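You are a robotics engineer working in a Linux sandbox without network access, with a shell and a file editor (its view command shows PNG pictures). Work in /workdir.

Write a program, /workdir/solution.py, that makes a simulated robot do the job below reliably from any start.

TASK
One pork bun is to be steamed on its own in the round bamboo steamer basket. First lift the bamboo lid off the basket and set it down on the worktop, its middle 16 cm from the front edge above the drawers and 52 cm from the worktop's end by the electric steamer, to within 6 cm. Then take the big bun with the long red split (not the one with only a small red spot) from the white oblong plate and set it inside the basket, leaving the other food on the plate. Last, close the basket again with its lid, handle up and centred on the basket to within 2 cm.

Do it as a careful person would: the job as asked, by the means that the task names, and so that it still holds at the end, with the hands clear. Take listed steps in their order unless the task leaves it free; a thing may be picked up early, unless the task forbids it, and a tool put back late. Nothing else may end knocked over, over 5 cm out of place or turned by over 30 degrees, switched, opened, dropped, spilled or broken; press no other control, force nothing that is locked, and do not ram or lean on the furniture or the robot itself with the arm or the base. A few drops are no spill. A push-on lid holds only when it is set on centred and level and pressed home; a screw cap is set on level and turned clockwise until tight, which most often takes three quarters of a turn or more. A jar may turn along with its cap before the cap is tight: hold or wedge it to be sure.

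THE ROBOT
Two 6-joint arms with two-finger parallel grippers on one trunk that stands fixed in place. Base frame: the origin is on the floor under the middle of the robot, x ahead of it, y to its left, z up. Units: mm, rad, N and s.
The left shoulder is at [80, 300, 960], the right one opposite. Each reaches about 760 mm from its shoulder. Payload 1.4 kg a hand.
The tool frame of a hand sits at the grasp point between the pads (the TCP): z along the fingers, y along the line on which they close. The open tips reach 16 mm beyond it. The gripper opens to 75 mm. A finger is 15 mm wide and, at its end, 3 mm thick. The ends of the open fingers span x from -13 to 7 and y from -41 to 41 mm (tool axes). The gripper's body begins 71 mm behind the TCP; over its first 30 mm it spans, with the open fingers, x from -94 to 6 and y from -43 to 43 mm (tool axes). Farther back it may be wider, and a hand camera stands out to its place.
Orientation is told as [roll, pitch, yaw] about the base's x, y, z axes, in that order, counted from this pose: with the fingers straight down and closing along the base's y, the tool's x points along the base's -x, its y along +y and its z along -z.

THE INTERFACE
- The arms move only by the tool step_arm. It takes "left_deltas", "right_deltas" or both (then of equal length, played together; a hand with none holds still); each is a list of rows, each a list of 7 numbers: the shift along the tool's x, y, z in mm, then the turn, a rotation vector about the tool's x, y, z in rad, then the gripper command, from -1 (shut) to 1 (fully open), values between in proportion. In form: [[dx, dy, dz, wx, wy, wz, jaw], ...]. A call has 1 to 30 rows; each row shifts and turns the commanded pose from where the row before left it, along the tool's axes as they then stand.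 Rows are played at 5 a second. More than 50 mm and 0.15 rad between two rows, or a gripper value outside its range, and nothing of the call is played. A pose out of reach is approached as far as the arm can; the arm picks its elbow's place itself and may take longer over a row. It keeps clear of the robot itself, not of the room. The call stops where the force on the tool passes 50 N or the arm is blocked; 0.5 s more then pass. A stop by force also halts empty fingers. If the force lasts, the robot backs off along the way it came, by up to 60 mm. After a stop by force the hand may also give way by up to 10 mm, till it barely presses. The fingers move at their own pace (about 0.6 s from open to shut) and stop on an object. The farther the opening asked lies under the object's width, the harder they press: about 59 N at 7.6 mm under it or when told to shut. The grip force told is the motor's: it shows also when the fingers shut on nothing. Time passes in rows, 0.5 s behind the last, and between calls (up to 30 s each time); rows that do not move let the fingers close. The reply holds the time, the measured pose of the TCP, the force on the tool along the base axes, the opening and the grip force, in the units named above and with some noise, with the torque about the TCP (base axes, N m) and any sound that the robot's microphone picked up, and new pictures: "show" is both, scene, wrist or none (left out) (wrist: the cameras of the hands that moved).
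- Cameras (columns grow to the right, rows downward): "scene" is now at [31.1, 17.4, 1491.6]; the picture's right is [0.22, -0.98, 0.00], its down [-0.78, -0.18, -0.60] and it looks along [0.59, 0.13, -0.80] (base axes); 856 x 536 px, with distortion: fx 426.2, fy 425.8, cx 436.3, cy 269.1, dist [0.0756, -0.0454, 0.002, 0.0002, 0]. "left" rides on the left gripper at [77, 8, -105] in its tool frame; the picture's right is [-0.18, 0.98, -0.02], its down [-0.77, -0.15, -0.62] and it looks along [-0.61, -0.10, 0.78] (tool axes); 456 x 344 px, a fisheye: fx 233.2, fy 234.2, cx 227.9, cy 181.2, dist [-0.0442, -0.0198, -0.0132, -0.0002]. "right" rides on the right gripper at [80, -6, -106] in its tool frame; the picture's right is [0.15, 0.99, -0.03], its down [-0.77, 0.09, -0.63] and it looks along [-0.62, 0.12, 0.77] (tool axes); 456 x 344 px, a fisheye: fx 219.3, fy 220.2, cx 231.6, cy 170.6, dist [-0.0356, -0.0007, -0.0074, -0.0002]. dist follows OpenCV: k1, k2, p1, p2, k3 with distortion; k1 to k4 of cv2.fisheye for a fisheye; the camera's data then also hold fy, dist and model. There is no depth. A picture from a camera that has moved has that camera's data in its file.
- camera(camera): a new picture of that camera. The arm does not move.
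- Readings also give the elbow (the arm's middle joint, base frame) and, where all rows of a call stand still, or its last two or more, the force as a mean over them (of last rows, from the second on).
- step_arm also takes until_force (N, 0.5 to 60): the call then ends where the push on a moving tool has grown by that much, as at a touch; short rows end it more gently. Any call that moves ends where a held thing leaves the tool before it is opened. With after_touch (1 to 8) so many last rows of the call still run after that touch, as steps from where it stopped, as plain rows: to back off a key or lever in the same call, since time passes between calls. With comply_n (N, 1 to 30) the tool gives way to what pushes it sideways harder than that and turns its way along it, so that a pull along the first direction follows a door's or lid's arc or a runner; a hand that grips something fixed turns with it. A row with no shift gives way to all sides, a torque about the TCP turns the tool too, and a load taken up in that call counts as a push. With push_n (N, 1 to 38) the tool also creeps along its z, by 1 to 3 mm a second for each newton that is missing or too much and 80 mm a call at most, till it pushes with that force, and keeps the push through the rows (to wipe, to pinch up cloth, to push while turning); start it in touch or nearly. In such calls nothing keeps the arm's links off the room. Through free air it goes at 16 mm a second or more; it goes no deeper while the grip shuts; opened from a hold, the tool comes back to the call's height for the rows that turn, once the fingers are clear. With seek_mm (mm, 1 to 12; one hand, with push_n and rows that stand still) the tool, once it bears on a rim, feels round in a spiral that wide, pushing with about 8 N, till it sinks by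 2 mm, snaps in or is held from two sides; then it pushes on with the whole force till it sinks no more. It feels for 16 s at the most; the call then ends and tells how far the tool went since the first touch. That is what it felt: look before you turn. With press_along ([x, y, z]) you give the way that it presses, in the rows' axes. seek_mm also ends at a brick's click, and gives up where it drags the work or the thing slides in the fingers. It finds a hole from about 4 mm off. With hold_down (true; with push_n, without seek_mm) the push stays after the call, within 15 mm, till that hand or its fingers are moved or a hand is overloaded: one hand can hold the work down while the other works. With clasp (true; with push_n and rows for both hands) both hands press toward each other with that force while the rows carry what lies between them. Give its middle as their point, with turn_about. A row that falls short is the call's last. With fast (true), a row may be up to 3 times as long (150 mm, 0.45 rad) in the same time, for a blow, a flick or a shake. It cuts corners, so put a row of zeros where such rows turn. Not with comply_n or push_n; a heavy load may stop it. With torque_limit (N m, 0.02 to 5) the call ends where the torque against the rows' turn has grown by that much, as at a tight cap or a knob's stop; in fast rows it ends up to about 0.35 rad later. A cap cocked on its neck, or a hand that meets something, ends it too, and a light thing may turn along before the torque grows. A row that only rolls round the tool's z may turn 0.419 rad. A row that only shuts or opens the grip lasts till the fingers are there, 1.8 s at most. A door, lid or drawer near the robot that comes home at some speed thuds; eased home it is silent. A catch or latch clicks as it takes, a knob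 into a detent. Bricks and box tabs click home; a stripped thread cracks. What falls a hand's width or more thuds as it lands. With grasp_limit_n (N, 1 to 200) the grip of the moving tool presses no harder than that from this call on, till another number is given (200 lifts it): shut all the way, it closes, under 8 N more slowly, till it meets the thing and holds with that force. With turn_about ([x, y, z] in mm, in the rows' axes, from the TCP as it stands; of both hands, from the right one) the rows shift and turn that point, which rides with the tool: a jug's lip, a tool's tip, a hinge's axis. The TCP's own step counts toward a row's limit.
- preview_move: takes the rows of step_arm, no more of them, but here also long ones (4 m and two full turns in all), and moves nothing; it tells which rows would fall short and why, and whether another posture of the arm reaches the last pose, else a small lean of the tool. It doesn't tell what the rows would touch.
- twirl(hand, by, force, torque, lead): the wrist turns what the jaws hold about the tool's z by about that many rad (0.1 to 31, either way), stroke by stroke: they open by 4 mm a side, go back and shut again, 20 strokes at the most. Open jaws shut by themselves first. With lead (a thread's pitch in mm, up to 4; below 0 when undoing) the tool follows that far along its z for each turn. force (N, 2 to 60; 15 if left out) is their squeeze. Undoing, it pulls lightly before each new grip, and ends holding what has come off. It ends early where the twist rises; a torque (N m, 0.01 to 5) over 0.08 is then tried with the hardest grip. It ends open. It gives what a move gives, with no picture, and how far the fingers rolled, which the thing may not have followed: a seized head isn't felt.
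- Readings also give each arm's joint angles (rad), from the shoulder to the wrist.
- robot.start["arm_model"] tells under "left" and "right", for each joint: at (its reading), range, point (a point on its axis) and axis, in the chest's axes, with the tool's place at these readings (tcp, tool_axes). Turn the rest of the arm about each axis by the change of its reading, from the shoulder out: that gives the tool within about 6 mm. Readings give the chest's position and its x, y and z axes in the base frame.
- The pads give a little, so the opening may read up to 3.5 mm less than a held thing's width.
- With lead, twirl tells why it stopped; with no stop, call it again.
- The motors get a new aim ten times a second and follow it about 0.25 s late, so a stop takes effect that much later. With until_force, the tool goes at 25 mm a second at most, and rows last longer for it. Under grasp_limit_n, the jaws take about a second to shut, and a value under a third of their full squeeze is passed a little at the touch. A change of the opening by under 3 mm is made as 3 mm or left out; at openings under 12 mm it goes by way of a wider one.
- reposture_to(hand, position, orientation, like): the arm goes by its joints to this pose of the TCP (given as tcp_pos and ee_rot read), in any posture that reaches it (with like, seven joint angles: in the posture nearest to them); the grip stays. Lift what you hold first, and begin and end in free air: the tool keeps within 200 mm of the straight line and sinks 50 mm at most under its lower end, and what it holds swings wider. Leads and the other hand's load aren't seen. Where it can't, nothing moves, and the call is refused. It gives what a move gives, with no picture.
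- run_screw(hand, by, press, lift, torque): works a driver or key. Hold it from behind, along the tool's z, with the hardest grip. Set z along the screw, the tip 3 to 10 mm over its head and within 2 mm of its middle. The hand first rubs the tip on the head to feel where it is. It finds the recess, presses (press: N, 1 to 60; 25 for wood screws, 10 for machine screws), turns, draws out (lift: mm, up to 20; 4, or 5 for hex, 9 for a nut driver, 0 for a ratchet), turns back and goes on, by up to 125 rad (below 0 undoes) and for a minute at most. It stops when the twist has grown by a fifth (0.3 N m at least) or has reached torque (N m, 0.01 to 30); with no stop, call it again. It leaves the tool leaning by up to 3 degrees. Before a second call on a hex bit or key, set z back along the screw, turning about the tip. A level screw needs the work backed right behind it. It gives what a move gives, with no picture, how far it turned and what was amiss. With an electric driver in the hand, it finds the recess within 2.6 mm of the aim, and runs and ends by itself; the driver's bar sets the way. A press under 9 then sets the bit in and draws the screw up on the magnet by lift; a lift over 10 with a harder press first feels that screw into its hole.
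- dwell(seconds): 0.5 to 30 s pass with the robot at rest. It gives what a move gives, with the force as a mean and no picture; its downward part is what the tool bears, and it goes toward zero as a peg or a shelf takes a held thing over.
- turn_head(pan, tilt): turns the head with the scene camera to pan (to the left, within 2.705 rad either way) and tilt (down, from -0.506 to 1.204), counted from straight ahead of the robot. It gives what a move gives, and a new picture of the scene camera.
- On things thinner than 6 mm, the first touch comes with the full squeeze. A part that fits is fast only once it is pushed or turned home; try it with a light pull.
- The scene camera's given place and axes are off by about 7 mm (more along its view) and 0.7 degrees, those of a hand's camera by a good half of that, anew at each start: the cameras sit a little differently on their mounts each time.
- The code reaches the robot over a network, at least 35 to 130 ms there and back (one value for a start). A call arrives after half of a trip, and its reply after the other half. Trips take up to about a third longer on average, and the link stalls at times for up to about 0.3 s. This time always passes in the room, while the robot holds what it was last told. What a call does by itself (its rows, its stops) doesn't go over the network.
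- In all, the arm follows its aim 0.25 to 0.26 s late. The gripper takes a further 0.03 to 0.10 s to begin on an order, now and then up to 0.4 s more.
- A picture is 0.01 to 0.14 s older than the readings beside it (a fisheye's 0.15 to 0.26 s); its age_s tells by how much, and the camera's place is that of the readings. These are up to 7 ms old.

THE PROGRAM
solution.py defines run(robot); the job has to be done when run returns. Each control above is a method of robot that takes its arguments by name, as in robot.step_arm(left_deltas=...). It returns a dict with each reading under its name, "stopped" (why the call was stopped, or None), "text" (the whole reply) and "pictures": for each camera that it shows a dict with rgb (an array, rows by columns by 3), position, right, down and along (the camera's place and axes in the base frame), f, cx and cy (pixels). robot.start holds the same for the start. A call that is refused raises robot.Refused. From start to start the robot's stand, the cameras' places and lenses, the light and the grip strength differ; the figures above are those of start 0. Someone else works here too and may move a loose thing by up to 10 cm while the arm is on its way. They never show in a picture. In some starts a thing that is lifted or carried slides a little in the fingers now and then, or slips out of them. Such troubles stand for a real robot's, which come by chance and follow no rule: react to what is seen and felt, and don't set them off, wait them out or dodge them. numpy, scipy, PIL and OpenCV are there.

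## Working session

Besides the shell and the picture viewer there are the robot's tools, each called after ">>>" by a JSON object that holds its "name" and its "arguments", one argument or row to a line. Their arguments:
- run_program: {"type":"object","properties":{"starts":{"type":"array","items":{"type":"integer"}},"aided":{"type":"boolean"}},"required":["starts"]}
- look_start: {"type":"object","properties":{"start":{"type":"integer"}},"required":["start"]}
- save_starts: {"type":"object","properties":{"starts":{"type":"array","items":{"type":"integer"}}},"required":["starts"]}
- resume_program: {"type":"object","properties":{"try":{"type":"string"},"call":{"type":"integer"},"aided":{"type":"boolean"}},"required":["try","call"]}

Start 0 reads:
t: 0.0
left_tcp_pos: [307.3, 302.6, 884.2]
left_ee_rot: [0.007, -0.009, 0.0]
left_ft_force: [-0.1, 0.4, -0.1]
left_wrist_torque: [-0.02, 0.0, 0.0]
left_grip_width: 75.0
left_gripper_force: 0.0
left_joint angles: [-0.005, 0.138, 0.0, 2.066, 0.929, 1.578, -0.005]
left_elbow: [116.1, 299.9, 1221.1]
right_tcp_pos: [305.1, -299.1, 883.7]
right_ee_rot: [0.007, 0.002, 0.004]
right_ft_force: [-0.1, 0.3, 0.1]
right_wrist_torque: [-0.01, -0.03, 0.0]
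right_grip_width: 75.0
right_gripper_force: 0.0
right_joint angles: [0.0, 0.14, 0.0, 2.068, 0.935, 1.564, -0.005]
right_elbow: [117.1, -300.0, 1221.2]
chest position: [-0.0, 0.0, 960.0]
chest axes: [[1.0, 0.0, 0.0], [0.0, 1.0, 0.0], [0.0, 0.0, 1.0]]
head pan, tilt: [0.222, 0.925]
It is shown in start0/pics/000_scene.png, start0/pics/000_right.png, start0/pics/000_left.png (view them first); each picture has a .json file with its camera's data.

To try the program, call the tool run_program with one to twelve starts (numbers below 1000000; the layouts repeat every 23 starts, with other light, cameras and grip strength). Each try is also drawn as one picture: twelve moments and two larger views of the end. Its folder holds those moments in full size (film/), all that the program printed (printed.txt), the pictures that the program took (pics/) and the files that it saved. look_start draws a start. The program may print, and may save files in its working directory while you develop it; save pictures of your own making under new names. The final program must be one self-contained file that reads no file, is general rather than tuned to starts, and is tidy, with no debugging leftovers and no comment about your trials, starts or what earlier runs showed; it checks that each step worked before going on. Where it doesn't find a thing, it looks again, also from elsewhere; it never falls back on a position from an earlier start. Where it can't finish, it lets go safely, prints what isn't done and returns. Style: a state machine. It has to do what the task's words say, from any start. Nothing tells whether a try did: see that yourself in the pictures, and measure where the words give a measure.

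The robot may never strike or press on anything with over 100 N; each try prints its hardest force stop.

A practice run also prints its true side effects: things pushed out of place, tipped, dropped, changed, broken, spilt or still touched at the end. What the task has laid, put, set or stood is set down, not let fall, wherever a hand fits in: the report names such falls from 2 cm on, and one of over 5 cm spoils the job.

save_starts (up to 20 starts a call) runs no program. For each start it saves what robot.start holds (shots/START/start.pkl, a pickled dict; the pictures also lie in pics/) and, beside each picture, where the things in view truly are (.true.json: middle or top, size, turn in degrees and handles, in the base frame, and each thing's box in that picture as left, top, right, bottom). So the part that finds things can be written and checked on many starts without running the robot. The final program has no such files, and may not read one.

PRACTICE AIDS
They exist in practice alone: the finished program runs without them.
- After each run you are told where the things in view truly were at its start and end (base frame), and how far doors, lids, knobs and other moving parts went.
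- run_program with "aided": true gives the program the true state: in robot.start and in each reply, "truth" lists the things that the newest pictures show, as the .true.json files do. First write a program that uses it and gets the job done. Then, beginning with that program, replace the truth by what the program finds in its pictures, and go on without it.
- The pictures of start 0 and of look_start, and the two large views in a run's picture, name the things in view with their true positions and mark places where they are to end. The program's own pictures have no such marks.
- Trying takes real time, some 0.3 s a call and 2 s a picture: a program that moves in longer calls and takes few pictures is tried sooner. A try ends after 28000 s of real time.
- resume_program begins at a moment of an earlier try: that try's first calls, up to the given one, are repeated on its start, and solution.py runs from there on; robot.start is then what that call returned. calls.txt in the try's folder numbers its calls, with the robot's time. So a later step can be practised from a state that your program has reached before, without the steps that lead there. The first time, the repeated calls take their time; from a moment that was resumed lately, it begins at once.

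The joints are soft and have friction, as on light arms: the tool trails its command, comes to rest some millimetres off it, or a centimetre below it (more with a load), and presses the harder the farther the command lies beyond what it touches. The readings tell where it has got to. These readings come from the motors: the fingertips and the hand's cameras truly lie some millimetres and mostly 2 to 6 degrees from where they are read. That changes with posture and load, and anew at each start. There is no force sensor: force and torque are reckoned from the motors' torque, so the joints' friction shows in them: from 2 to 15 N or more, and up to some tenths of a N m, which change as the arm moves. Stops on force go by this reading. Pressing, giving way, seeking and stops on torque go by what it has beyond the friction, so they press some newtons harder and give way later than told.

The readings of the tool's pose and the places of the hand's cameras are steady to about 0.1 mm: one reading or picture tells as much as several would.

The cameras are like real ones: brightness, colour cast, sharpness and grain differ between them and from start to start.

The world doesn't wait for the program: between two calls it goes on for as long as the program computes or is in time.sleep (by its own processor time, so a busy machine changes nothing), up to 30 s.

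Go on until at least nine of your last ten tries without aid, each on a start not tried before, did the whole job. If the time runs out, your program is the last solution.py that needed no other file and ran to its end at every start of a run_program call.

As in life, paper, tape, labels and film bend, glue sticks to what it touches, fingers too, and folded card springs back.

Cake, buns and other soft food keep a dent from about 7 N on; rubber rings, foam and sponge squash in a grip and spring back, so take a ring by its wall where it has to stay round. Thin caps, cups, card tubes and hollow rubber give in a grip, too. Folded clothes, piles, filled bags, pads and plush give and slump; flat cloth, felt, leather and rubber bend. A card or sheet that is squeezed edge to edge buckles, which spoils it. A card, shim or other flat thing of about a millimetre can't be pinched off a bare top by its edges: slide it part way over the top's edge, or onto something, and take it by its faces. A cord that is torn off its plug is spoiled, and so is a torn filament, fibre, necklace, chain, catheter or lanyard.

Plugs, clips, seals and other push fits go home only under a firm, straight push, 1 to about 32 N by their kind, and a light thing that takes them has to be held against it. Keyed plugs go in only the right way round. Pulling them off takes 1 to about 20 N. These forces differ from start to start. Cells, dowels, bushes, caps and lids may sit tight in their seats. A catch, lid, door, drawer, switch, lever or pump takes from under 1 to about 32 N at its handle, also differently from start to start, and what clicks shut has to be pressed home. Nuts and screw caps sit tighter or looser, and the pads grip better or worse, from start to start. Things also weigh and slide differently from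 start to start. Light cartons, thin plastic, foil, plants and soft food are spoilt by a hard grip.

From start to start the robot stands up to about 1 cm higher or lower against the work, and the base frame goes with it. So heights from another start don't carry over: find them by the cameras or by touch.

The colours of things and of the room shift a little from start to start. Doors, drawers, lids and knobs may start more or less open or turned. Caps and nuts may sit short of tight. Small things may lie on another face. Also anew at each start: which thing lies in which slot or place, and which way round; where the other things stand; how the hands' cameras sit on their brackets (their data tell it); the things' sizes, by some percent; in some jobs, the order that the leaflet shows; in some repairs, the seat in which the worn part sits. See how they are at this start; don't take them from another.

```bash
cd /workdir && ls -laR . | head -60 && cat start0/pics/*.json; nproc; python3 -c "import cv2, scipy, numpy; print(cv2.__version__, scipy.__version__, numpy.__version__)"; pip list 2>/dev/null
```

```text
.:
total 16
drwxr-xr-x  4 agent agent 4096 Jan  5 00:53 .
drwxr-xr-x 22 root  root  4096 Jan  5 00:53 ..
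drwxr-xr-x  2 agent agent 4096 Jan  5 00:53 pics
drwxr-xr-x  3 agent agent 4096 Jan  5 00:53 start0

./pics:
total 8
drwxr-xr-x 2 agent agent 4096 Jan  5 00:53 .
drwxr-xr-x 4 agent agent 4096 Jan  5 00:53 ..

./start0:
total 12
drwxr-xr-x 3 agent agent 4096 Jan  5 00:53 .
drwxr-xr-x 4 agent agent 4096 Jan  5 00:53 ..
drwxr-xr-x 2 agent agent 4096 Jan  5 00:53 pics

./start0/pics:
total 1136
drwxr-xr-x 2 agent agent   4096 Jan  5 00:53 .
drwxr-xr-x 3 agent agent   4096 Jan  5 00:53 ..
-rw-r--r-- 1 agent agent    272 Jan  1  1970 000_left.json
-rw-r--r-- 1 agent agent 232159 Jan  1  1970 000_left.png
-rw-r--r-- 1 agent agent    274 Jan  1  1970 000_right.json
-rw-r--r-- 1 agent agent 198569 Jan  1  1970 000_right.png
-rw-r--r-- 1 agent agent    270 Jan  1  1970 000_scene.json
-rw-r--r-- 1 agent agent 707751 Jan  1  1970 000_scene.png
{"position": [230.3, 309.5, 987.7], "right": [0.179, 0.9836, 0.0228], "down": [0.7651, -0.1537, 0.6254], "along": [0.6186, -0.0944, -0.78], "f": 233.2, "cx": 227.9, "cy": 181.2, "fy": 234.2, "dist": [-0.0442, -0.0198, -0.0132, -0.0002], "model": "fisheye", "age_s": 0.239}{"position": [226.7, -306.0, 989.2], "right": [-0.1494, 0.9879, 0.0405], "down": [0.769, 0.0903, 0.6328], "along": [0.6215, 0.1257, -0.7732], "f": 219.3, "cx": 231.6, "cy": 170.6, "fy": 220.2, "dist": [-0.0356, -0.0007, -0.0074, -0.0002], "model": "fisheye", "age_s": 0.188}{"position": [31.1, 17.4, 1491.6], "right": [0.2202, -0.9754, 0.0], "down": [-0.7793, -0.176, -0.6014], "along": [0.5866, 0.1325, -0.7989], "f": 426.2, "cx": 436.3, "cy": 269.1, "fy": 425.8, "dist": [0.0756, -0.0454, 0.002, 0.0002, 0], "model": "radial", "age_s": 0.066}2
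4.12.0 1.16.1 2.3.5
```

View /workdir/start0/pics/000_scene.png

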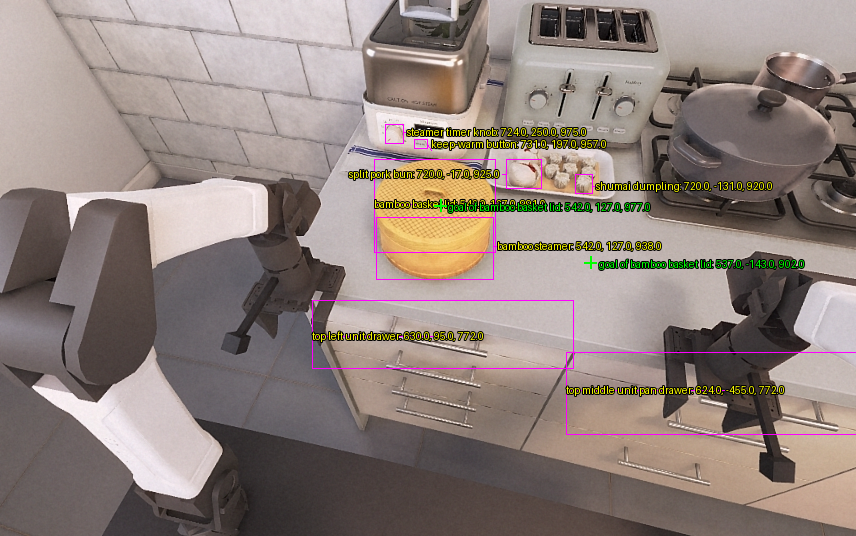

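View /workdir/start0/pics/000_right.png

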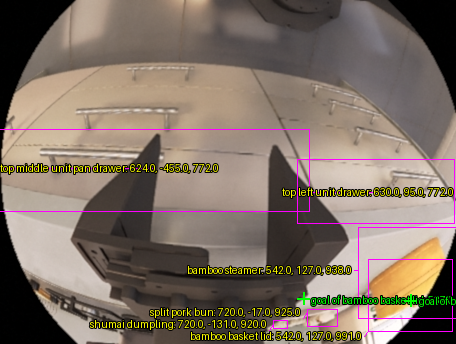

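View /workdir/start0/pics/000_left.png

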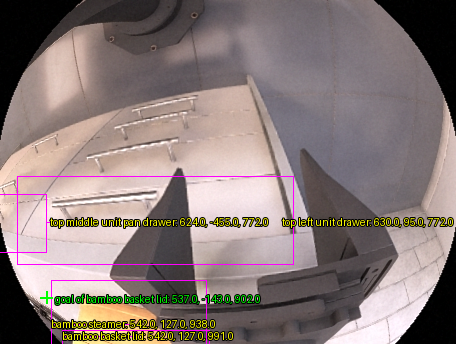

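>>> {"name": "save_starts", "arguments": {
  "starts": [0,1,2,3,4,5,6,7,8,9,10,11]
}}

```text
shots/0: start.pkl, pics/000_scene.true.json, pics/000_right.true.json, pics/000_left.true.json
shots/1: start.pkl, pics/000_scene.true.json, pics/000_right.true.json, pics/000_left.true.json
shots/2: start.pkl, pics/000_scene.true.json, pics/000_right.true.json, pics/000_left.true.json
shots/3: start.pkl, pics/000_scene.true.json, pics/000_right.true.json, pics/000_left.true.json
shots/4: start.pkl, pics/000_scene.true.json, pics/000_right.true.json, pics/000_left.true.json
shots/5: start.pkl, pics/000_scene.true.json, pics/000_right.true.json, pics/000_left.true.json
shots/6: start.pkl, pics/000_scene.true.json, pics/000_right.true.json, pics/000_left.true.json
shots/7: start.pkl, pics/000_scene.true.json, pics/000_right.true.json, pics/000_left.true.json
shots/8: start.pkl, pics/000_scene.true.json, pics/000_right.true.json, pics/000_left.true.json
shots/9: start.pkl, pics/000_scene.true.json, pics/000_right.true.json, pics/000_left.true.json
shots/10: start.pkl, pics/000_scene.true.json, pics/000_right.true.json, pics/000_left.true.json
shots/11: start.pkl, pics/000_scene.true.json, pics/000_right.true.json, pics/000_left.true.json
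```

```bash
cd /workdir && ls -R shots/0; cat shots/0/pics/000_scene.true.json; echo; python3 -c "
import pickle
d=pickle.load(open('shots/0/start.pkl','rb'))
for k,v in d.items():
    if k=='pictures':
        for c,p in v.items(): print(c,{a:(b if a!='rgb' else b.shape) for a,b in p.items()})
    else: print(repr(k),v)
"
```

```text
shots/0:
pics
start.pkl

shots/0/pics:
000_left.json
000_left.png
000_left.true.json
000_right.json
000_right.png
000_right.true.json
000_scene.json
000_scene.png
000_scene.true.json
{"time_s": 0.0, "things": [{"name": "bamboo basket lid", "centre": [542.0, 127.0, 991.0], "size": [200.0, 200.0, 51.0], "yaw": -90.0, "tilt": 0, "foot_top_z": [966.0, 1017.0], "handles": [[542.0, 127.0, 1015.0]], "box": [374, 159, 495, 252]}, {"name": "front worktop strip", "top": [514.0, -453.0, 902.0], "size": [1620.0, 260.0], "yaw": -90.0}, {"name": "split pork bun", "centre": [720.0, -17.0, 925.0], "corners": [[749.0, -11.0, 920.0], [709.0, 10.0, 913.0], [691.0, -23.0, 922.0], [733.0, -47.0, 924.0]], "top_z": 945.0, "box": [506, 159, 541, 188]}, {"name": "bamboo steamer", "centre": [542.0, 127.0, 938.0], "size": [200.0, 200.0, 71.0], "yaw": -90.0, "tilt": 0, "foot_top_z": [902.0, 974.0], "box": [376, 217, 493, 279]}, {"name": "top middle unit pan drawer", "centre": [624.0, -455.0, 772.0], "handles": [[379.0, -452.0, 789.0]], "moves": "slides", "axis": [-1.0, 0.01, 0.0], "now": 0.0, "shut_open": [0.0, 475.0], "box": [566, 352, 882, 434]}, {"name": "top left unit drawer", "centre": [630.0, 95.0, 772.0], "handles": [[384.0, 98.0, 789.0]], "moves": "slides", "axis": [-1.0, 0.01, 0.0], "now": 0.0, "shut_open": [0.0, 475.0], "box": [312, 300, 573, 368]}, {"name": "steamer timer knob", "centre": [724.0, 250.0, 975.0], "handles": [[721.0, 250.0, 975.0]], "moves":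 "turns", "axis": [1.0, -0.02, 0.0], "pivot": [734.0, 250.0, 975.0], "now": 0.0, "shut_open": [0.0, 270.0], "box": [385, 124, 403, 143]}, {"name": "keep-warm button", "centre": [731.0, 197.0, 957.0], "moves": "slides", "axis": [1.0, -0.02, 0.0], "now": -0.0, "shut_open": [0.0, 2.0], "box": [414, 139, 427, 148]}, {"name": "shumai dumpling", "centre": [720.0, -131.0, 920.0], "corners": [[735.0, -135.0, 922.0], [723.0, -117.0, 921.0], [705.0, -128.0, 912.0], [716.0, -145.0, 921.0]], "top_z": 932.0, "box": [575, 174, 592, 193]}]}
'stopped' None
'text' t: 0.0
left_tcp_pos: [307.3, 302.6, 884.2]
left_ee_rot: [0.007, -0.009, 0.0]
left_ft_force: [-0.1, 0.4, -0.1]
left_wrist_torque: [-0.02, 0.0, 0.0]
left_grip_width: 75.0
left_gripper_force: 0.0
left_joint angles: [-0.005, 0.138, 0.0, 2.066, 0.929, 1.578, -0.005]
left_elbow: [116.1, 299.9, 1221.1]
right_tcp_pos: [305.1, -299.1, 883.7]
right_ee_rot: [0.007, 0.002, 0.004]
right_ft_force: [-0.1, 0.3, 0.1]
right_wrist_torque: [-0.01, -0.03, 0.0]
right_grip_width: 75.0
right_gripper_force: 0.0
right_joint angles: [0.0, 0.14, 0.0, 2.068, 0.935, 1.564, -0.005]
right_elbow: [117.1, -300.0, 1221.2]
chest position: [-0.0, 0.0, 960.0]
chest axes: [[1.0, 0.0, 0.0], [0.0, 1.0, 0.0], [0.0, 0.0, 1.0]]
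head pan, tilt: [0.222, 0.925]
't' 0.0
'left_tcp_pos' [307.3, 302.6, 884.2]
'left_ee_rot' [0.007, -0.009, 0.0]
'left_ft_force' [-0.1, 0.4, -0.1]
'left_wrist_torque' [-0.02, 0.0, 0.0]
'left_grip_width' 75.0
'left_gripper_force' 0.0
'left_joint angles' [-0.005, 0.138, 0.0, 2.066, 0.929, 1.578, -0.005]
'left_elbow' [116.1, 299.9, 1221.1]
'right_tcp_pos' [305.1, -299.1, 883.7]
'right_ee_rot' [0.007, 0.002, 0.004]
'right_ft_force' [-0.1, 0.3, 0.1]
'right_wrist_torque' [-0.01, -0.03, 0.0]
'right_grip_width' 75.0
'right_gripper_force' 0.0
'right_joint angles' [0.0, 0.14, 0.0, 2.068, 0.935, 1.564, -0.005]
'right_elbow' [117.1, -300.0, 1221.2]
'chest position' [-0.0, 0.0, 960.0]
'chest axes' [[1.0, 0.0, 0.0], [0.0, 1.0, 0.0], [0.0, 0.0, 1.0]]
'head pan, tilt' [0.222, 0.925]
scene {'position': array([  31.1,   17.4, 1491.6]), 'right': array([ 0.2202, -0.9754,  0.    ]), 'down': array([-0.7793, -0.176 , -0.6014]), 'along': array([ 0.5866,  0.1325, -0.7989]), 'f': 426.2, 'cx': 436.3, 'cy': 269.1, 'fy': 425.8, 'dist': array([ 0.0756, -0.0454,  0.002 ,  0.0002,  0.    ]), 'model': 'radial', 'age_s': 0.066, 'rgb': (536, 856, 3)}
right {'position': array([ 226.7, -306. ,  989.2]), 'right': array([-0.1494,  0.9879,  0.0405]), 'down': array([0.769 , 0.0903, 0.6328]), 'along': array([ 0.6215,  0.1257, -0.7732]), 'f': 219.3, 'cx': 231.6, 'cy': 170.6, 'fy': 220.2, 'dist': array([-0.0356, -0.0007, -0.0074, -0.0002]), 'model': 'fisheye', 'age_s': 0.188, 'rgb': (344, 456, 3)}
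left {'position': array([230.3, 309.5, 987.7]), 'right': array([0.179 , 0.9836, 0.0228]), 'down': array([ 0.7651, -0.1537,  0.6254]), 'along': array([ 0.6186, -0.0944, -0.78  ]), 'f': 233.2, 'cx': 227.9, 'cy': 181.2, 'fy': 234.2, 'dist': array([-0.0442, -0.0198, -0.0132, -0.0002]), 'model': 'fisheye', 'age_s': 0.239, 'rgb': (344, 456, 3)}
'arm_model' {'left': {'at': [-0.00541, 0.13858, 0.0, 2.06595, 0.92921, 1.57743, -0.00454], 'range': [[-2.58309, 3.01942], [-1.53589, 2.05949], [0.0, 0.0], [0.03491, 3.05433], [-1.53589, 1.53589], [0.03491, 3.10669], [-2.05949, 2.05949]], 'point': [[60.0, 300.0, -40.9], [80.0, 300.1, 0.0], [80.0, 300.1, 0.0], [116.5, 300.3, 261.5], [349.4, 301.5, 164.8], [389.5, 301.8, 91.1], [350.3, 301.8, 55.5]], 'axis': [[0.0, 0.0, -1.0], [-0.0053, 1.0, 0.0], [0.0, 0.0, 0.0], [-0.0053, 1.0, 0.0], [-0.0053, 1.0, 0.0], [1.0, 0.0053, 0.0079], [-0.0079, -0.0066, 0.9999]], 'slides': [False, False, False, False, False, False, False], 'tcp': [307.3, 302.6, -75.9], 'tool_axes': [[-1.0, -0.0007, -0.0079], [-0.0008, 1.0, 0.0066], [0.0079, 0.0066, -0.9999]]}, 'right': {'at': [-0.0007, 0.14015, 0.0, 2.06752, 0.93585, 1.56329, -0.00489], 'range': [[-2.58309, 3.01942], [-1.53589, 2.05949], [0.0, 0.0], [0.03491, 3.05433], [-1.53589, 1.53589], [0.03491, 3.10669], [-2.05949, 2.05949]], 'point': [[60.0, -300.0, -40.9], [80.0, -300.0, 0.0], [80.0, -300.0, 0.0], [116.9, -300.0, 261.4], [349.5, -300.2, 163.9], [388.9, -300.2, 89.8], [349.3, -299.9, 54.6]], 'axis': [[0.0, 0.0, 1.0], [0.0007, 1.0, 0.0], [0.0, 0.0, 0.0], [0.0007, 1.0, 0.0], [0.0007, 1.0, 0.0], [-1.0, 0.0007, 0.0021], [-0.002, 0.0074, -1.0]], 'slides': [False, False, False, False, False, False, False], 'tcp': [305.0, -299.1, -76.3], 'tool_axes': [[-1.0, -0.0042, 0.002], [-0.0041, 1.0, 0.0074], [-0.002, 0.0074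, -1.0]]}}
```

```bash
cd /workdir && mkdir -p tmp && python3 -c "
import json,pickle,numpy as np,cv2
for s in range(12):
    t=json.load(open(f'shots/{s}/pics/000_scene.true.json'))
    d=pickle.load(open(f'shots/{s}/start.pkl','rb'))
    print('---',s,d['head pan, tilt'],d['pictures']['scene']['position'],d['left_tcp_pos'],d['right_tcp_pos'])
    for th in t['things']:
        if 'drawer' in th['name'] or 'button' in th['name']: continue
        print('  ',{k:v for k,v in th.items() if k not in('box',)})
for g in range(3):
    ims=[pickle.load(open(f'shots/{s}/start.pkl','rb'))['pictures']['scene']['rgb'] for s in range(4*g,4*g+4)]
    cv2.imwrite(f'tmp/m{g}.png',np.vstack([np.hstack(ims[:2]),np.hstack(ims[2:])])[:,:,::-1])
"
```

```text
--- 0 [0.222, 0.925] [  31.1   17.4 1491.6] [307.3, 302.6, 884.2] [305.1, -299.1, 883.7]
   {'name': 'bamboo basket lid', 'centre': [542.0, 127.0, 991.0], 'size': [200.0, 200.0, 51.0], 'yaw': -90.0, 'tilt': 0, 'foot_top_z': [966.0, 1017.0], 'handles': [[542.0, 127.0, 1015.0]]}
   {'name': 'front worktop strip', 'top': [514.0, -453.0, 902.0], 'size': [1620.0, 260.0], 'yaw': -90.0}
   {'name': 'split pork bun', 'centre': [720.0, -17.0, 925.0], 'corners': [[749.0, -11.0, 920.0], [709.0, 10.0, 913.0], [691.0, -23.0, 922.0], [733.0, -47.0, 924.0]], 'top_z': 945.0}
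   {'name': 'bamboo steamer', 'centre': [542.0, 127.0, 938.0], 'size': [200.0, 200.0, 71.0], 'yaw': -90.0, 'tilt': 0, 'foot_top_z': [902.0, 974.0]}
   {'name': 'steamer timer knob', 'centre': [724.0, 250.0, 975.0], 'handles': [[721.0, 250.0, 975.0]], 'moves': 'turns', 'axis': [1.0, -0.02, 0.0], 'pivot': [734.0, 250.0, 975.0], 'now': 0.0, 'shut_open': [0.0, 270.0]}
   {'name': 'shumai dumpling', 'centre': [720.0, -131.0, 920.0], 'corners': [[735.0, -135.0, 922.0], [723.0, -117.0, 921.0], [705.0, -128.0, 912.0], [716.0, -145.0, 921.0]], 'top_z': 932.0}
--- 1 [0.147, 0.841] [  37.1   12.3 1498.5] [306.3, 302.5, 885.0] [299.1, -244.3, 884.2]
   {'name': 'bamboo basket lid', 'centre': [517.0, 130.0, 995.0], 'size': [200.0, 200.0, 51.0], 'yaw': -91.0, 'tilt': 0, 'foot_top_z': [970.0, 1021.0], 'handles': [[517.0, 130.0, 1019.0]]}
   {'name': 'front worktop strip', 'top': [479.0, -450.0, 906.0], 'size': [1620.0, 260.0], 'yaw': -91.0}
   {'name': 'split pork bun', 'centre': [691.0, -17.0, 929.0], 'corners': [[721.0, -12.0, 925.0], [681.0, 10.0, 917.0], [662.0, -23.0, 926.0], [704.0, -48.0, 928.0]], 'top_z': 949.0}
   {'name': 'bamboo steamer', 'centre': [517.0, 130.0, 942.0], 'size': [200.0, 200.0, 71.0], 'yaw': -91.0, 'tilt': 0, 'foot_top_z': [906.0, 978.0]}
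   {'name': 'shumai dumpling', 'centre': [690.0, -132.0, 923.0], 'corners': [[704.0, -136.0, 926.0], [692.0, -118.0, 924.0], [675.0, -128.0, 916.0], [678.0, -142.0, 931.0]], 'top_z': 936.0}
   {'name': 'steamer timer knob', 'centre': [700.0, 250.0, 980.0], 'handles': [[697.0, 250.0, 980.0]], 'moves': 'turns', 'axis': [1.0, -0.04, 0.0], 'pivot': [710.0, 249.0, 980.0], 'now': 0.0, 'shut_open': [0.0, 270.0]}
   {'name': 'shumai dumpling', 'centre': [691.0, -91.0, 924.0], 'corners': [[704.0, -94.0, 921.0], [700.0, -79.0, 934.0], [676.0, -87.0, 921.0], [687.0, -104.0, 922.0]], 'top_z': 936.0}
   {'name': 'shumai dumpling', 'centre': [718.0, -141.0, 923.0], 'corners': [[732.0, -137.0, 922.0], [714.0, -128.0, 916.0], [704.0, -144.0, 924.0], [722.0, -156.0, 923.0]], 'top_z': 935.0}
   {'name': 'shumai dumpling', 'centre': [721.0, -104.0, 925.0], 'corners': [[734.0, -108.0, 929.0], [721.0, -92.0, 926.0], [708.0, -101.0, 922.0], [718.0, -118.0, 930.0]], 'top_z': 937.0}
   {'name': 'baking paper', 'centre': [720.0, -88.0, 913.0], 'corners': [[774.0, -165.0, 916.0], [773.0, -10.0, 913.0], [667.0, -11.0, 914.0], [669.0, -166.0, 918.0]], 'top_z': 918.0, 'own_corners': [[667.0, -11.0, 914.0], [669.0, -166.0, 918.0], [774.0, -165.0, 916.0], [773.0, -10.0, 913.0]], 'lies_open': 1.0}
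--- 2 [0.209, 0.637] [  45.6   19.6 1516.6] [306.5, 301.3, 885.2] [397.4, -302.7, 884.2]
   {'name': 'bamboo basket lid', 'centre': [570.0, 140.0, 985.0], 'size': [200.0, 200.0, 51.0], 'yaw': -86.0, 'tilt': 0, 'foot_top_z': [959.0, 1011.0], 'handles': [[570.0, 140.0, 1009.0]]}
   {'name': 'front worktop strip', 'top': [591.0, -440.0, 896.0], 'size': [1620.0, 260.0], 'yaw': -86.0}
   {'name': 'split pork bun', 'centre': [759.0, 12.0, 919.0], 'corners': [[788.0, 20.0, 914.0], [746.0, 38.0, 906.0], [731.0, 3.0, 915.0], [775.0, -18.0, 918.0]], 'top_z': 939.0}
   {'name': 'bamboo steamer', 'top': [570.0, 140.0, 912.0], 'size': [124.0, 124.0], 'yaw': -86.0}
   {'name': 'bamboo steamer', 'centre': [570.0, 140.0, 932.0], 'size': [200.0, 200.0, 71.0], 'yaw': -86.0, 'tilt': 0, 'foot_top_z': [896.0, 967.0]}
   {'name': 'shumai dumpling', 'centre': [769.0, -103.0, 913.0], 'corners': [[784.0, -105.0, 915.0], [770.0, -89.0, 914.0], [754.0, -100.0, 905.0], [766.0, -117.0, 914.0]], 'top_z': 925.0}
   {'name': 'shumai dumpling', 'centre': [766.0, -62.0, 913.0], 'corners': [[780.0, -63.0, 911.0], [774.0, -49.0, 923.0], [751.0, -59.0, 911.0], [763.0, -75.0, 911.0]], 'top_z': 926.0}
   {'name': 'steamer timer knob', 'centre': [741.0, 278.0, 969.0], 'handles': [[738.0, 278.0, 969.0]], 'moves': 'turns', 'axis': [1.0, 0.06, 0.0], 'pivot': [751.0, 279.0, 969.0], 'now': 0.0, 'shut_open': [0.0, 270.0]}
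   {'name': 'shumai dumpling', 'centre': [798.0, -109.0, 913.0], 'corners': [[812.0, -104.0, 912.0], [793.0, -96.0, 906.0], [785.0, -114.0, 914.0], [803.0, -123.0, 913.0]], 'top_z': 925.0}
--- 3 [0.363, 0.761] [  36.6   31.4 1505.4] [305.8, 297.2, 1033.1] [237.3, -461.3, 1034.1]
   {'name': 'bamboo basket lid', 'centre': [480.0, 105.0, 990.0], 'size': [200.0, 200.0, 51.0], 'yaw': -89.0, 'tilt': 0, 'foot_top_z': [965.0, 1016.0], 'handles': [[480.0, 105.0, 1014.0]]}
   {'name': 'front worktop strip', 'top': [463.0, -475.0, 902.0], 'size': [1620.0, 260.0], 'yaw': -89.0}
   {'name': 'split pork bun', 'centre': [660.0, -36.0, 925.0], 'corners': [[685.0, -19.0, 926.0], [649.0, -9.0, 912.0], [632.0, -42.0, 922.0], [674.0, -66.0, 923.0]], 'top_z': 945.0}
   {'name': 'bamboo steamer', 'centre': [480.0, 105.0, 937.0], 'size': [200.0, 200.0, 71.0], 'yaw': -89.0, 'tilt': 0, 'foot_top_z': [901.0, 973.0]}
   {'name': 'steamer timer knob', 'centre': [659.0, 231.0, 975.0], 'handles': [[656.0, 231.0, 975.0]], 'moves': 'turns', 'axis': [1.0, 0.0, 0.0], 'pivot': [669.0, 231.0, 975.0], 'now': 0.0, 'shut_open': [0.0, 270.0]}
--- 4 [0.41, 0.995] [  22.3   29.8 1486.4] [307.9, 298.9, 884.7] [304.2, -302.5, 884.3]
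   {'name': 'bamboo basket lid', 'centre': [553.0, 107.0, 984.0], 'size': [200.0, 200.0, 51.0], 'yaw': -95.0, 'tilt': 0, 'foot_top_z': [958.0, 1009.0], 'handles': [[553.0, 107.0, 1008.0]]}
   {'name': 'front worktop strip', 'top': [476.0, -468.0, 895.0], 'size': [1620.0, 260.0], 'yaw': -95.0}
   {'name': 'split pork bun', 'centre': [717.0, -51.0, 918.0], 'corners': [[747.0, -48.0, 913.0], [709.0, -23.0, 905.0], [688.0, -55.0, 914.0], [728.0, -82.0, 917.0]], 'top_z': 938.0}
   {'name': 'bamboo steamer', 'centre': [553.0, 107.0, 930.0], 'size': [200.0, 200.0, 71.0], 'yaw': -95.0, 'tilt': 0, 'foot_top_z': [895.0, 966.0]}
   {'name': 'shumai dumpling', 'centre': [708.0, -165.0, 912.0], 'corners': [[722.0, -170.0, 914.0], [712.0, -152.0, 913.0], [694.0, -160.0, 904.0], [696.0, -175.0, 920.0]], 'top_z': 924.0}
   {'name': 'shumai dumpling', 'centre': [712.0, -124.0, 912.0], 'corners': [[725.0, -128.0, 910.0], [722.0, -113.0, 922.0], [698.0, -119.0, 910.0], [707.0, -137.0, 910.0]], 'top_z': 925.0}
--- 5 [-0.093, 0.831] [  38.3   -7.8 1499.5] [378.3, 407.9, 885.3] [298.7, -245.1, 884.2]
   {'name': 'bamboo basket lid', 'centre': [485.0, 83.0, 982.0], 'size': [200.0, 200.0, 51.0], 'yaw': -88.0, 'tilt': 0, 'foot_top_z': [956.0, 1007.0], 'handles': [[485.0, 83.0, 1006.0]]}
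   {'name': 'front worktop strip', 'top': [484.0, -497.0, 893.0], 'size': [1620.0, 260.0], 'yaw': -88.0}
   {'name': 'split pork bun', 'centre': [668.0, -52.0, 915.0], 'corners': [[698.0, -45.0, 911.0], [656.0, -26.0, 903.0], [640.0, -60.0, 912.0], [683.0, -82.0, 914.0]], 'top_z': 936.0}
   {'name': 'bamboo steamer', 'centre': [485.0, 83.0, 928.0], 'size': [200.0, 200.0, 71.0], 'yaw': -88.0, 'tilt': 0, 'foot_top_z': [893.0, 964.0]}
   {'name': 'steamer timer knob', 'centre': [660.0, 215.0, 966.0], 'handles': [[657.0, 215.0, 966.0]], 'moves': 'turns', 'axis': [1.0, 0.03, 0.0], 'pivot': [670.0, 215.0, 966.0], 'now': 0.0, 'shut_open': [0.0, 270.0]}
   {'name': 'shumai dumpling', 'centre': [674.0, -167.0, 910.0], 'corners': [[689.0, -169.0, 912.0], [676.0, -153.0, 911.0], [659.0, -164.0, 902.0], [663.0, -178.0, 918.0]], 'top_z': 922.0}
   {'name': 'shumai dumpling', 'centre': [672.0, -126.0, 910.0], 'corners': [[686.0, -128.0, 908.0], [681.0, -114.0, 920.0], [658.0, -122.0, 908.0], [670.0, -139.0, 908.0]], 'top_z': 922.0}
   {'name': 'shumai dumpling', 'centre': [703.0, -174.0, 909.0], 'corners': [[717.0, -170.0, 909.0], [699.0, -161.0, 903.0], [689.0, -178.0, 911.0], [708.0, -188.0, 909.0]], 'top_z': 922.0}
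   {'name': 'shumai dumpling', 'centre': [704.0, -137.0, 911.0], 'corners': [[717.0, -140.0, 915.0], [703.0, -125.0, 913.0], [690.0, -134.0, 909.0], [701.0, -151.0, 916.0]], 'top_z': 923.0}
   {'name': 'baking paper', 'centre': [702.0, -121.0, 899.0], 'corners': [[760.0, -195.0, 902.0], [749.0, -40.0, 899.0], [643.0, -47.0, 900.0], [655.0, -202.0, 904.0]], 'top_z': 904.0, 'own_corners': [[643.0, -47.0, 900.0], [655.0, -202.0, 904.0], [760.0, -195.0, 902.0], [749.0, -40.0, 899.0]], 'lies_open': 1.0}
   {'name': 'shumai dumpling', 'centre': [695.0, -104.0, 910.0], 'corners': [[709.0, -99.0, 902.0], [695.0, -90.0, 916.0], [682.0, -108.0, 910.0], [696.0, -117.0, 907.0]], 'top_z': 922.0}
   {'name': 'oblong dumpling plate', 'centre': [703.0, -99.0, 904.0], 'size': [246.0, 153.0, 22.0], 'yaw': -86.0, 'tilt': 0, 'foot_top_z': [893.0, 914.0]}
--- 6 [0.536, 0.707] [  32.1   46.3 1510.3] [302.2, 300.7, 891.2] [397.8, -303.3, 884.5]
   {'name': 'bamboo basket lid', 'centre': [589.0, 172.0, 996.0], 'size': [200.0, 200.0, 51.0], 'yaw': -84.0, 'tilt': 0, 'foot_top_z': [970.0, 1021.0], 'handles': [[589.0, 172.0, 1020.0]]}
   {'name': 'front worktop strip', 'top': [627.0, -407.0, 907.0], 'size': [1620.0, 260.0], 'yaw': -84.0}
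   {'name': 'split pork bun', 'centre': [782.0, 49.0, 929.0], 'corners': [[810.0, 58.0, 924.0], [768.0, 75.0, 917.0], [754.0, 40.0, 927.0], [798.0, 21.0, 928.0]], 'top_z': 949.0}
   {'name': 'bamboo steamer', 'top': [589.0, 172.0, 923.0], 'size': [124.0, 124.0], 'yaw': -84.0}
   {'name': 'bamboo steamer', 'centre': [589.0, 172.0, 942.0], 'size': [200.0, 200.0, 71.0], 'yaw': -84.0, 'tilt': 0, 'foot_top_z': [907.0, 978.0]}
--- 7 [0.187, 0.845] [  36.3   15.6 1498.1] [380.7, 408.9, 881.3] [307.1, -297.5, 884.7]
   {'name': 'bamboo basket lid', 'centre': [504.0, 73.0, 993.0], 'size': [200.0, 200.0, 51.0], 'yaw': -87.0, 'tilt': 0, 'foot_top_z': [967.0, 1018.0], 'handles': [[504.0, 73.0, 1017.0]]}
   {'name': 'front worktop strip', 'top': [510.0, -507.0, 904.0], 'size': [1620.0, 260.0], 'yaw': -87.0}
   {'name': 'split pork bun', 'centre': [689.0, -60.0, 927.0], 'corners': [[718.0, -53.0, 921.0], [677.0, -34.0, 914.0], [661.0, -68.0, 924.0], [704.0, -90.0, 925.0]], 'top_z': 947.0}
   {'name': 'bamboo steamer', 'top': [504.0, 73.0, 920.0], 'size': [124.0, 124.0], 'yaw': -87.0}
   {'name': 'bamboo steamer', 'centre': [504.0, 73.0, 939.0], 'size': [200.0, 200.0, 71.0], 'yaw': -87.0, 'tilt': 0, 'foot_top_z': [904.0, 975.0]}
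   {'name': 'steamer timer knob', 'centre': [678.0, 206.0, 977.0], 'handles': [[675.0, 206.0, 977.0]], 'moves': 'turns', 'axis': [1.0, 0.04, 0.0], 'pivot': [688.0, 207.0, 977.0], 'now': 0.0, 'shut_open': [0.0, 270.0]}
   {'name': 'shumai dumpling', 'centre': [696.0, -175.0, 921.0], 'corners': [[711.0, -177.0, 923.0], [705.0, -163.0, 929.0], [681.0, -172.0, 913.0], [693.0, -189.0, 922.0]], 'top_z': 933.0}
   {'name': 'shumai dumpling', 'centre': [694.0, -134.0, 921.0], 'corners': [[708.0, -136.0, 919.0], [703.0, -121.0, 931.0], [680.0, -131.0, 919.0], [691.0, -147.0, 919.0]], 'top_z': 933.0}
   {'name': 'shumai dumpling', 'centre': [725.0, -182.0, 920.0], 'corners': [[739.0, -177.0, 920.0], [721.0, -169.0, 914.0], [712.0, -186.0, 922.0], [730.0, -196.0, 920.0]], 'top_z': 933.0}
   {'name': 'shumai dumpling', 'centre': [726.0, -145.0, 922.0], 'corners': [[739.0, -148.0, 926.0], [724.0, -133.0, 924.0], [712.0, -142.0, 919.0], [723.0, -159.0, 927.0]], 'top_z': 934.0}
   {'name': 'baking paper', 'centre': [724.0, -129.0, 910.0], 'corners': [[783.0, -202.0, 914.0], [770.0, -47.0, 910.0], [664.0, -56.0, 912.0], [678.0, -210.0, 916.0]], 'top_z': 916.0, 'own_corners': [[664.0, -56.0, 912.0], [678.0, -210.0, 916.0], [783.0, -202.0, 914.0], [770.0, -47.0, 910.0]], 'lies_open': 1.0}
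--- 8 [0.394, 0.77] [  35.2   33.7 1504.6] [235.9, 459.1, 1033.3] [305.8, -302.3, 884.4]
   {'name': 'bamboo basket lid', 'centre': [488.0, 135.0, 991.0], 'size': [200.0, 200.0, 51.0], 'yaw': -86.0, 'tilt': 0, 'foot_top_z': [965.0, 1016.0], 'handles': [[488.0, 135.0, 1015.0]]}
   {'name': 'split pork bun', 'centre': [676.0, 6.0, 924.0], 'corners': [[705.0, 14.0, 920.0], [663.0, 32.0, 912.0], [648.0, -2.0, 921.0], [692.0, -23.0, 923.0]], 'top_z': 945.0}
   {'name': 'bamboo steamer', 'top': [488.0, 135.0, 918.0], 'size': [124.0, 124.0], 'yaw': -86.0}
   {'name': 'bamboo steamer', 'centre': [488.0, 135.0, 938.0], 'size': [200.0, 200.0, 71.0], 'yaw': -86.0, 'tilt': 0, 'foot_top_z': [902.0, 973.0]}
   {'name': 'shumai dumpling', 'centre': [686.0, -108.0, 919.0], 'corners': [[701.0, -110.0, 921.0], [688.0, -94.0, 920.0], [671.0, -106.0, 911.0], [676.0, -120.0, 927.0]], 'top_z': 931.0}
   {'name': 'shumai dumpling', 'centre': [683.0, -67.0, 919.0], 'corners': [[697.0, -69.0, 917.0], [691.0, -55.0, 929.0], [669.0, -64.0, 917.0], [681.0, -80.0, 917.0]], 'top_z': 931.0}
--- 9 [0.337, 0.983] [  25.1   24.9 1487.2] [236.1, 463.0, 1034.4] [308.6, -302.6, 884.8]
   {'name': 'bamboo basket lid', 'centre': [483.0, 142.0, 979.0], 'size': [200.0, 200.0, 51.0], 'yaw': -84.0, 'tilt': 0, 'foot_top_z': [954.0, 1005.0], 'handles': [[483.0, 142.0, 1003.0]]}
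   {'name': 'front worktop strip', 'top': [516.0, -437.0, 890.0], 'size': [1620.0, 260.0], 'yaw': -84.0}
   {'name': 'split pork bun', 'centre': [675.0, 18.0, 913.0], 'corners': [[703.0, 27.0, 908.0], [661.0, 44.0, 901.0], [647.0, 9.0, 911.0], [691.0, -11.0, 912.0]], 'top_z': 933.0}
   {'name': 'bamboo steamer', 'top': [483.0, 142.0, 906.0], 'size': [124.0, 124.0], 'yaw': -84.0}
   {'name': 'bamboo steamer', 'centre': [483.0, 142.0, 926.0], 'size': [200.0, 200.0, 71.0], 'yaw': -84.0, 'tilt': 0, 'foot_top_z': [890.0, 962.0]}
   {'name': 'shumai dumpling', 'centre': [687.0, -96.0, 908.0], 'corners': [[702.0, -98.0, 910.0], [695.0, -84.0, 916.0], [672.0, -94.0, 900.0], [684.0, -110.0, 909.0]], 'top_z': 920.0}
   {'name': 'shumai dumpling', 'centre': [683.0, -55.0, 908.0], 'corners': [[696.0, -57.0, 905.0], [690.0, -43.0, 918.0], [668.0, -53.0, 905.0], [680.0, -68.0, 906.0]], 'top_z': 920.0}
--- 10 [-0.014, 0.826] [ 3.9000e+01 -1.3000e+00  1.4999e+03] [306.9, 299.4, 884.2] [298.3, -245.3, 884.1]
   {'name': 'bamboo basket lid', 'centre': [542.0, 114.0, 994.0], 'size': [200.0, 200.0, 51.0], 'yaw': -94.0, 'tilt': 0, 'foot_top_z': [969.0, 1020.0], 'handles': [[542.0, 114.0, 1018.0]]}
   {'name': 'front worktop strip', 'top': [475.0, -463.0, 905.0], 'size': [1620.0, 260.0], 'yaw': -94.0}
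   {'name': 'split pork bun', 'centre': [709.0, -42.0, 928.0], 'corners': [[739.0, -39.0, 923.0], [700.0, -15.0, 916.0], [680.0, -47.0, 925.0], [720.0, -74.0, 927.0]], 'top_z': 948.0}
   {'name': 'bamboo steamer', 'centre': [542.0, 114.0, 941.0], 'size': [200.0, 200.0, 71.0], 'yaw': -94.0, 'tilt': 0, 'foot_top_z': [905.0, 977.0]}
   {'name': 'shumai dumpling', 'centre': [702.0, -157.0, 922.0], 'corners': [[716.0, -161.0, 925.0], [705.0, -143.0, 923.0], [687.0, -152.0, 915.0], [690.0, -167.0, 930.0]], 'top_z': 935.0}
   {'name': 'shumai dumpling', 'centre': [704.0, -116.0, 923.0], 'corners': [[718.0, -120.0, 920.0], [714.0, -105.0, 933.0], [690.0, -111.0, 920.0], [700.0, -129.0, 920.0]], 'top_z': 935.0}
   {'name': 'shumai dumpling', 'centre': [729.0, -167.0, 922.0], 'corners': [[743.0, -164.0, 922.0], [727.0, -154.0, 915.0], [715.0, -170.0, 923.0], [732.0, -182.0, 923.0]], 'top_z': 934.0}
   {'name': 'steamer timer knob', 'centre': [732.0, 224.0, 978.0], 'handles': [[728.0, 224.0, 978.0]], 'moves': 'turns', 'axis': [1.0, -0.09, 0.0], 'pivot': [741.0, 223.0, 978.0], 'now': 0.0, 'shut_open': [0.0, 270.0]}
--- 11 [0.019, 0.881] [  35.8    1.6 1495.1] [305.7, 302.7, 884.5] [306.1, -298.3, 884.3]
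   {'name': 'bamboo basket lid', 'centre': [558.0, 210.0, 998.0], 'size': [200.0, 200.0, 51.0], 'yaw': -92.0, 'tilt': 0, 'foot_top_z': [972.0, 1023.0], 'handles': [[558.0, 210.0, 1022.0]]}
   {'name': 'split pork bun', 'centre': [730.0, 61.0, 931.0], 'corners': [[760.0, 66.0, 927.0], [720.0, 88.0, 919.0], [702.0, 56.0, 928.0], [743.0, 30.0, 931.0]], 'top_z': 952.0}
   {'name': 'bamboo steamer', 'top': [558.0, 210.0, 925.0], 'size': [124.0, 124.0], 'yaw': -92.0}
   {'name': 'bamboo steamer', 'centre': [558.0, 210.0, 945.0], 'size': [200.0, 200.0, 71.0], 'yaw': -92.0, 'tilt': 0, 'foot_top_z': [909.0, 980.0]}
   {'name': 'steamer timer knob', 'centre': [743.0, 328.0, 982.0], 'handles': [[740.0, 328.0, 982.0]], 'moves': 'turns', 'axis': [1.0, -0.05, 0.0], 'pivot': [753.0, 327.0, 982.0], 'now': 0.0, 'shut_open': [0.0, 270.0]}
```

View /workdir/tmp/m0.png

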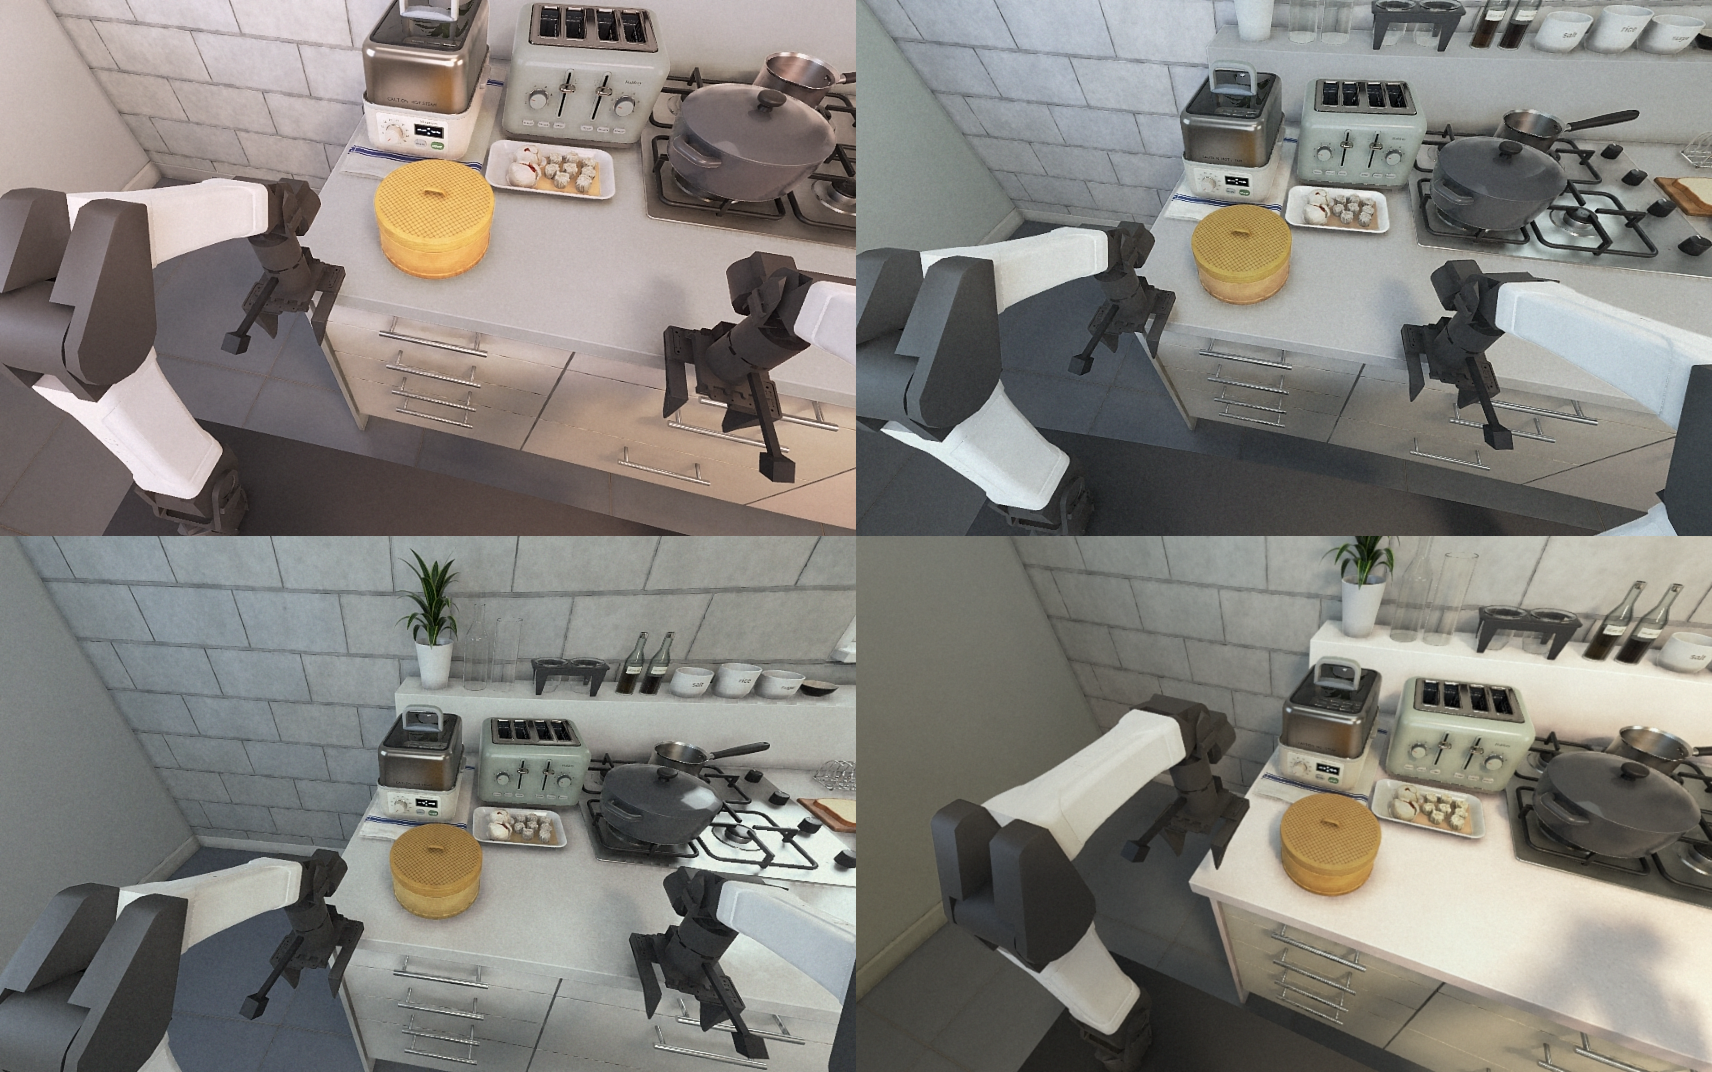

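```bash
cd /workdir && python3 -c "
import json,pickle,numpy as np,cv2
out=[];out2=[]
for s in range(12):
    t=json.load(open(f'shots/{s}/pics/000_scene.true.json'))
    d=pickle.load(open(f'shots/{s}/start.pkl','rb'))
    im=d['pictures']['scene']['rgb'][:,:,::-1]
    b=[th for th in t['things'] if th['name']=='split pork bun'][0]['box']
    cx,cy=(b[0]+b[2])//2,(b[1]+b[3])//2
    out.append(cv2.resize(im[cy-45:cy+30,cx-40:cx+60],None,fx=4.5,fy=4.5,interpolation=cv2.INTER_CUBIC))
    b=[th for th in t['things'] if th['name']=='bamboo basket lid'][0]['box']
    cx,cy=(b[0]+b[2])//2,(b[1]+b[3])//2
    out2.append(cv2.resize(im[cy-60:cy+80,cx-75:cx+75],None,fx=3,fy=3,interpolation=cv2.INTER_CUBIC))
cv2.imwrite('tmp/buns.png',np.vstack([np.hstack(out[i:i+4]) for i in (0,4,8)]))
cv2.imwrite('tmp/lids.png',np.vstack([np.hstack(out2[i:i+4]) for i in (0,4,8)]))
"
```

```text
(no output)
```

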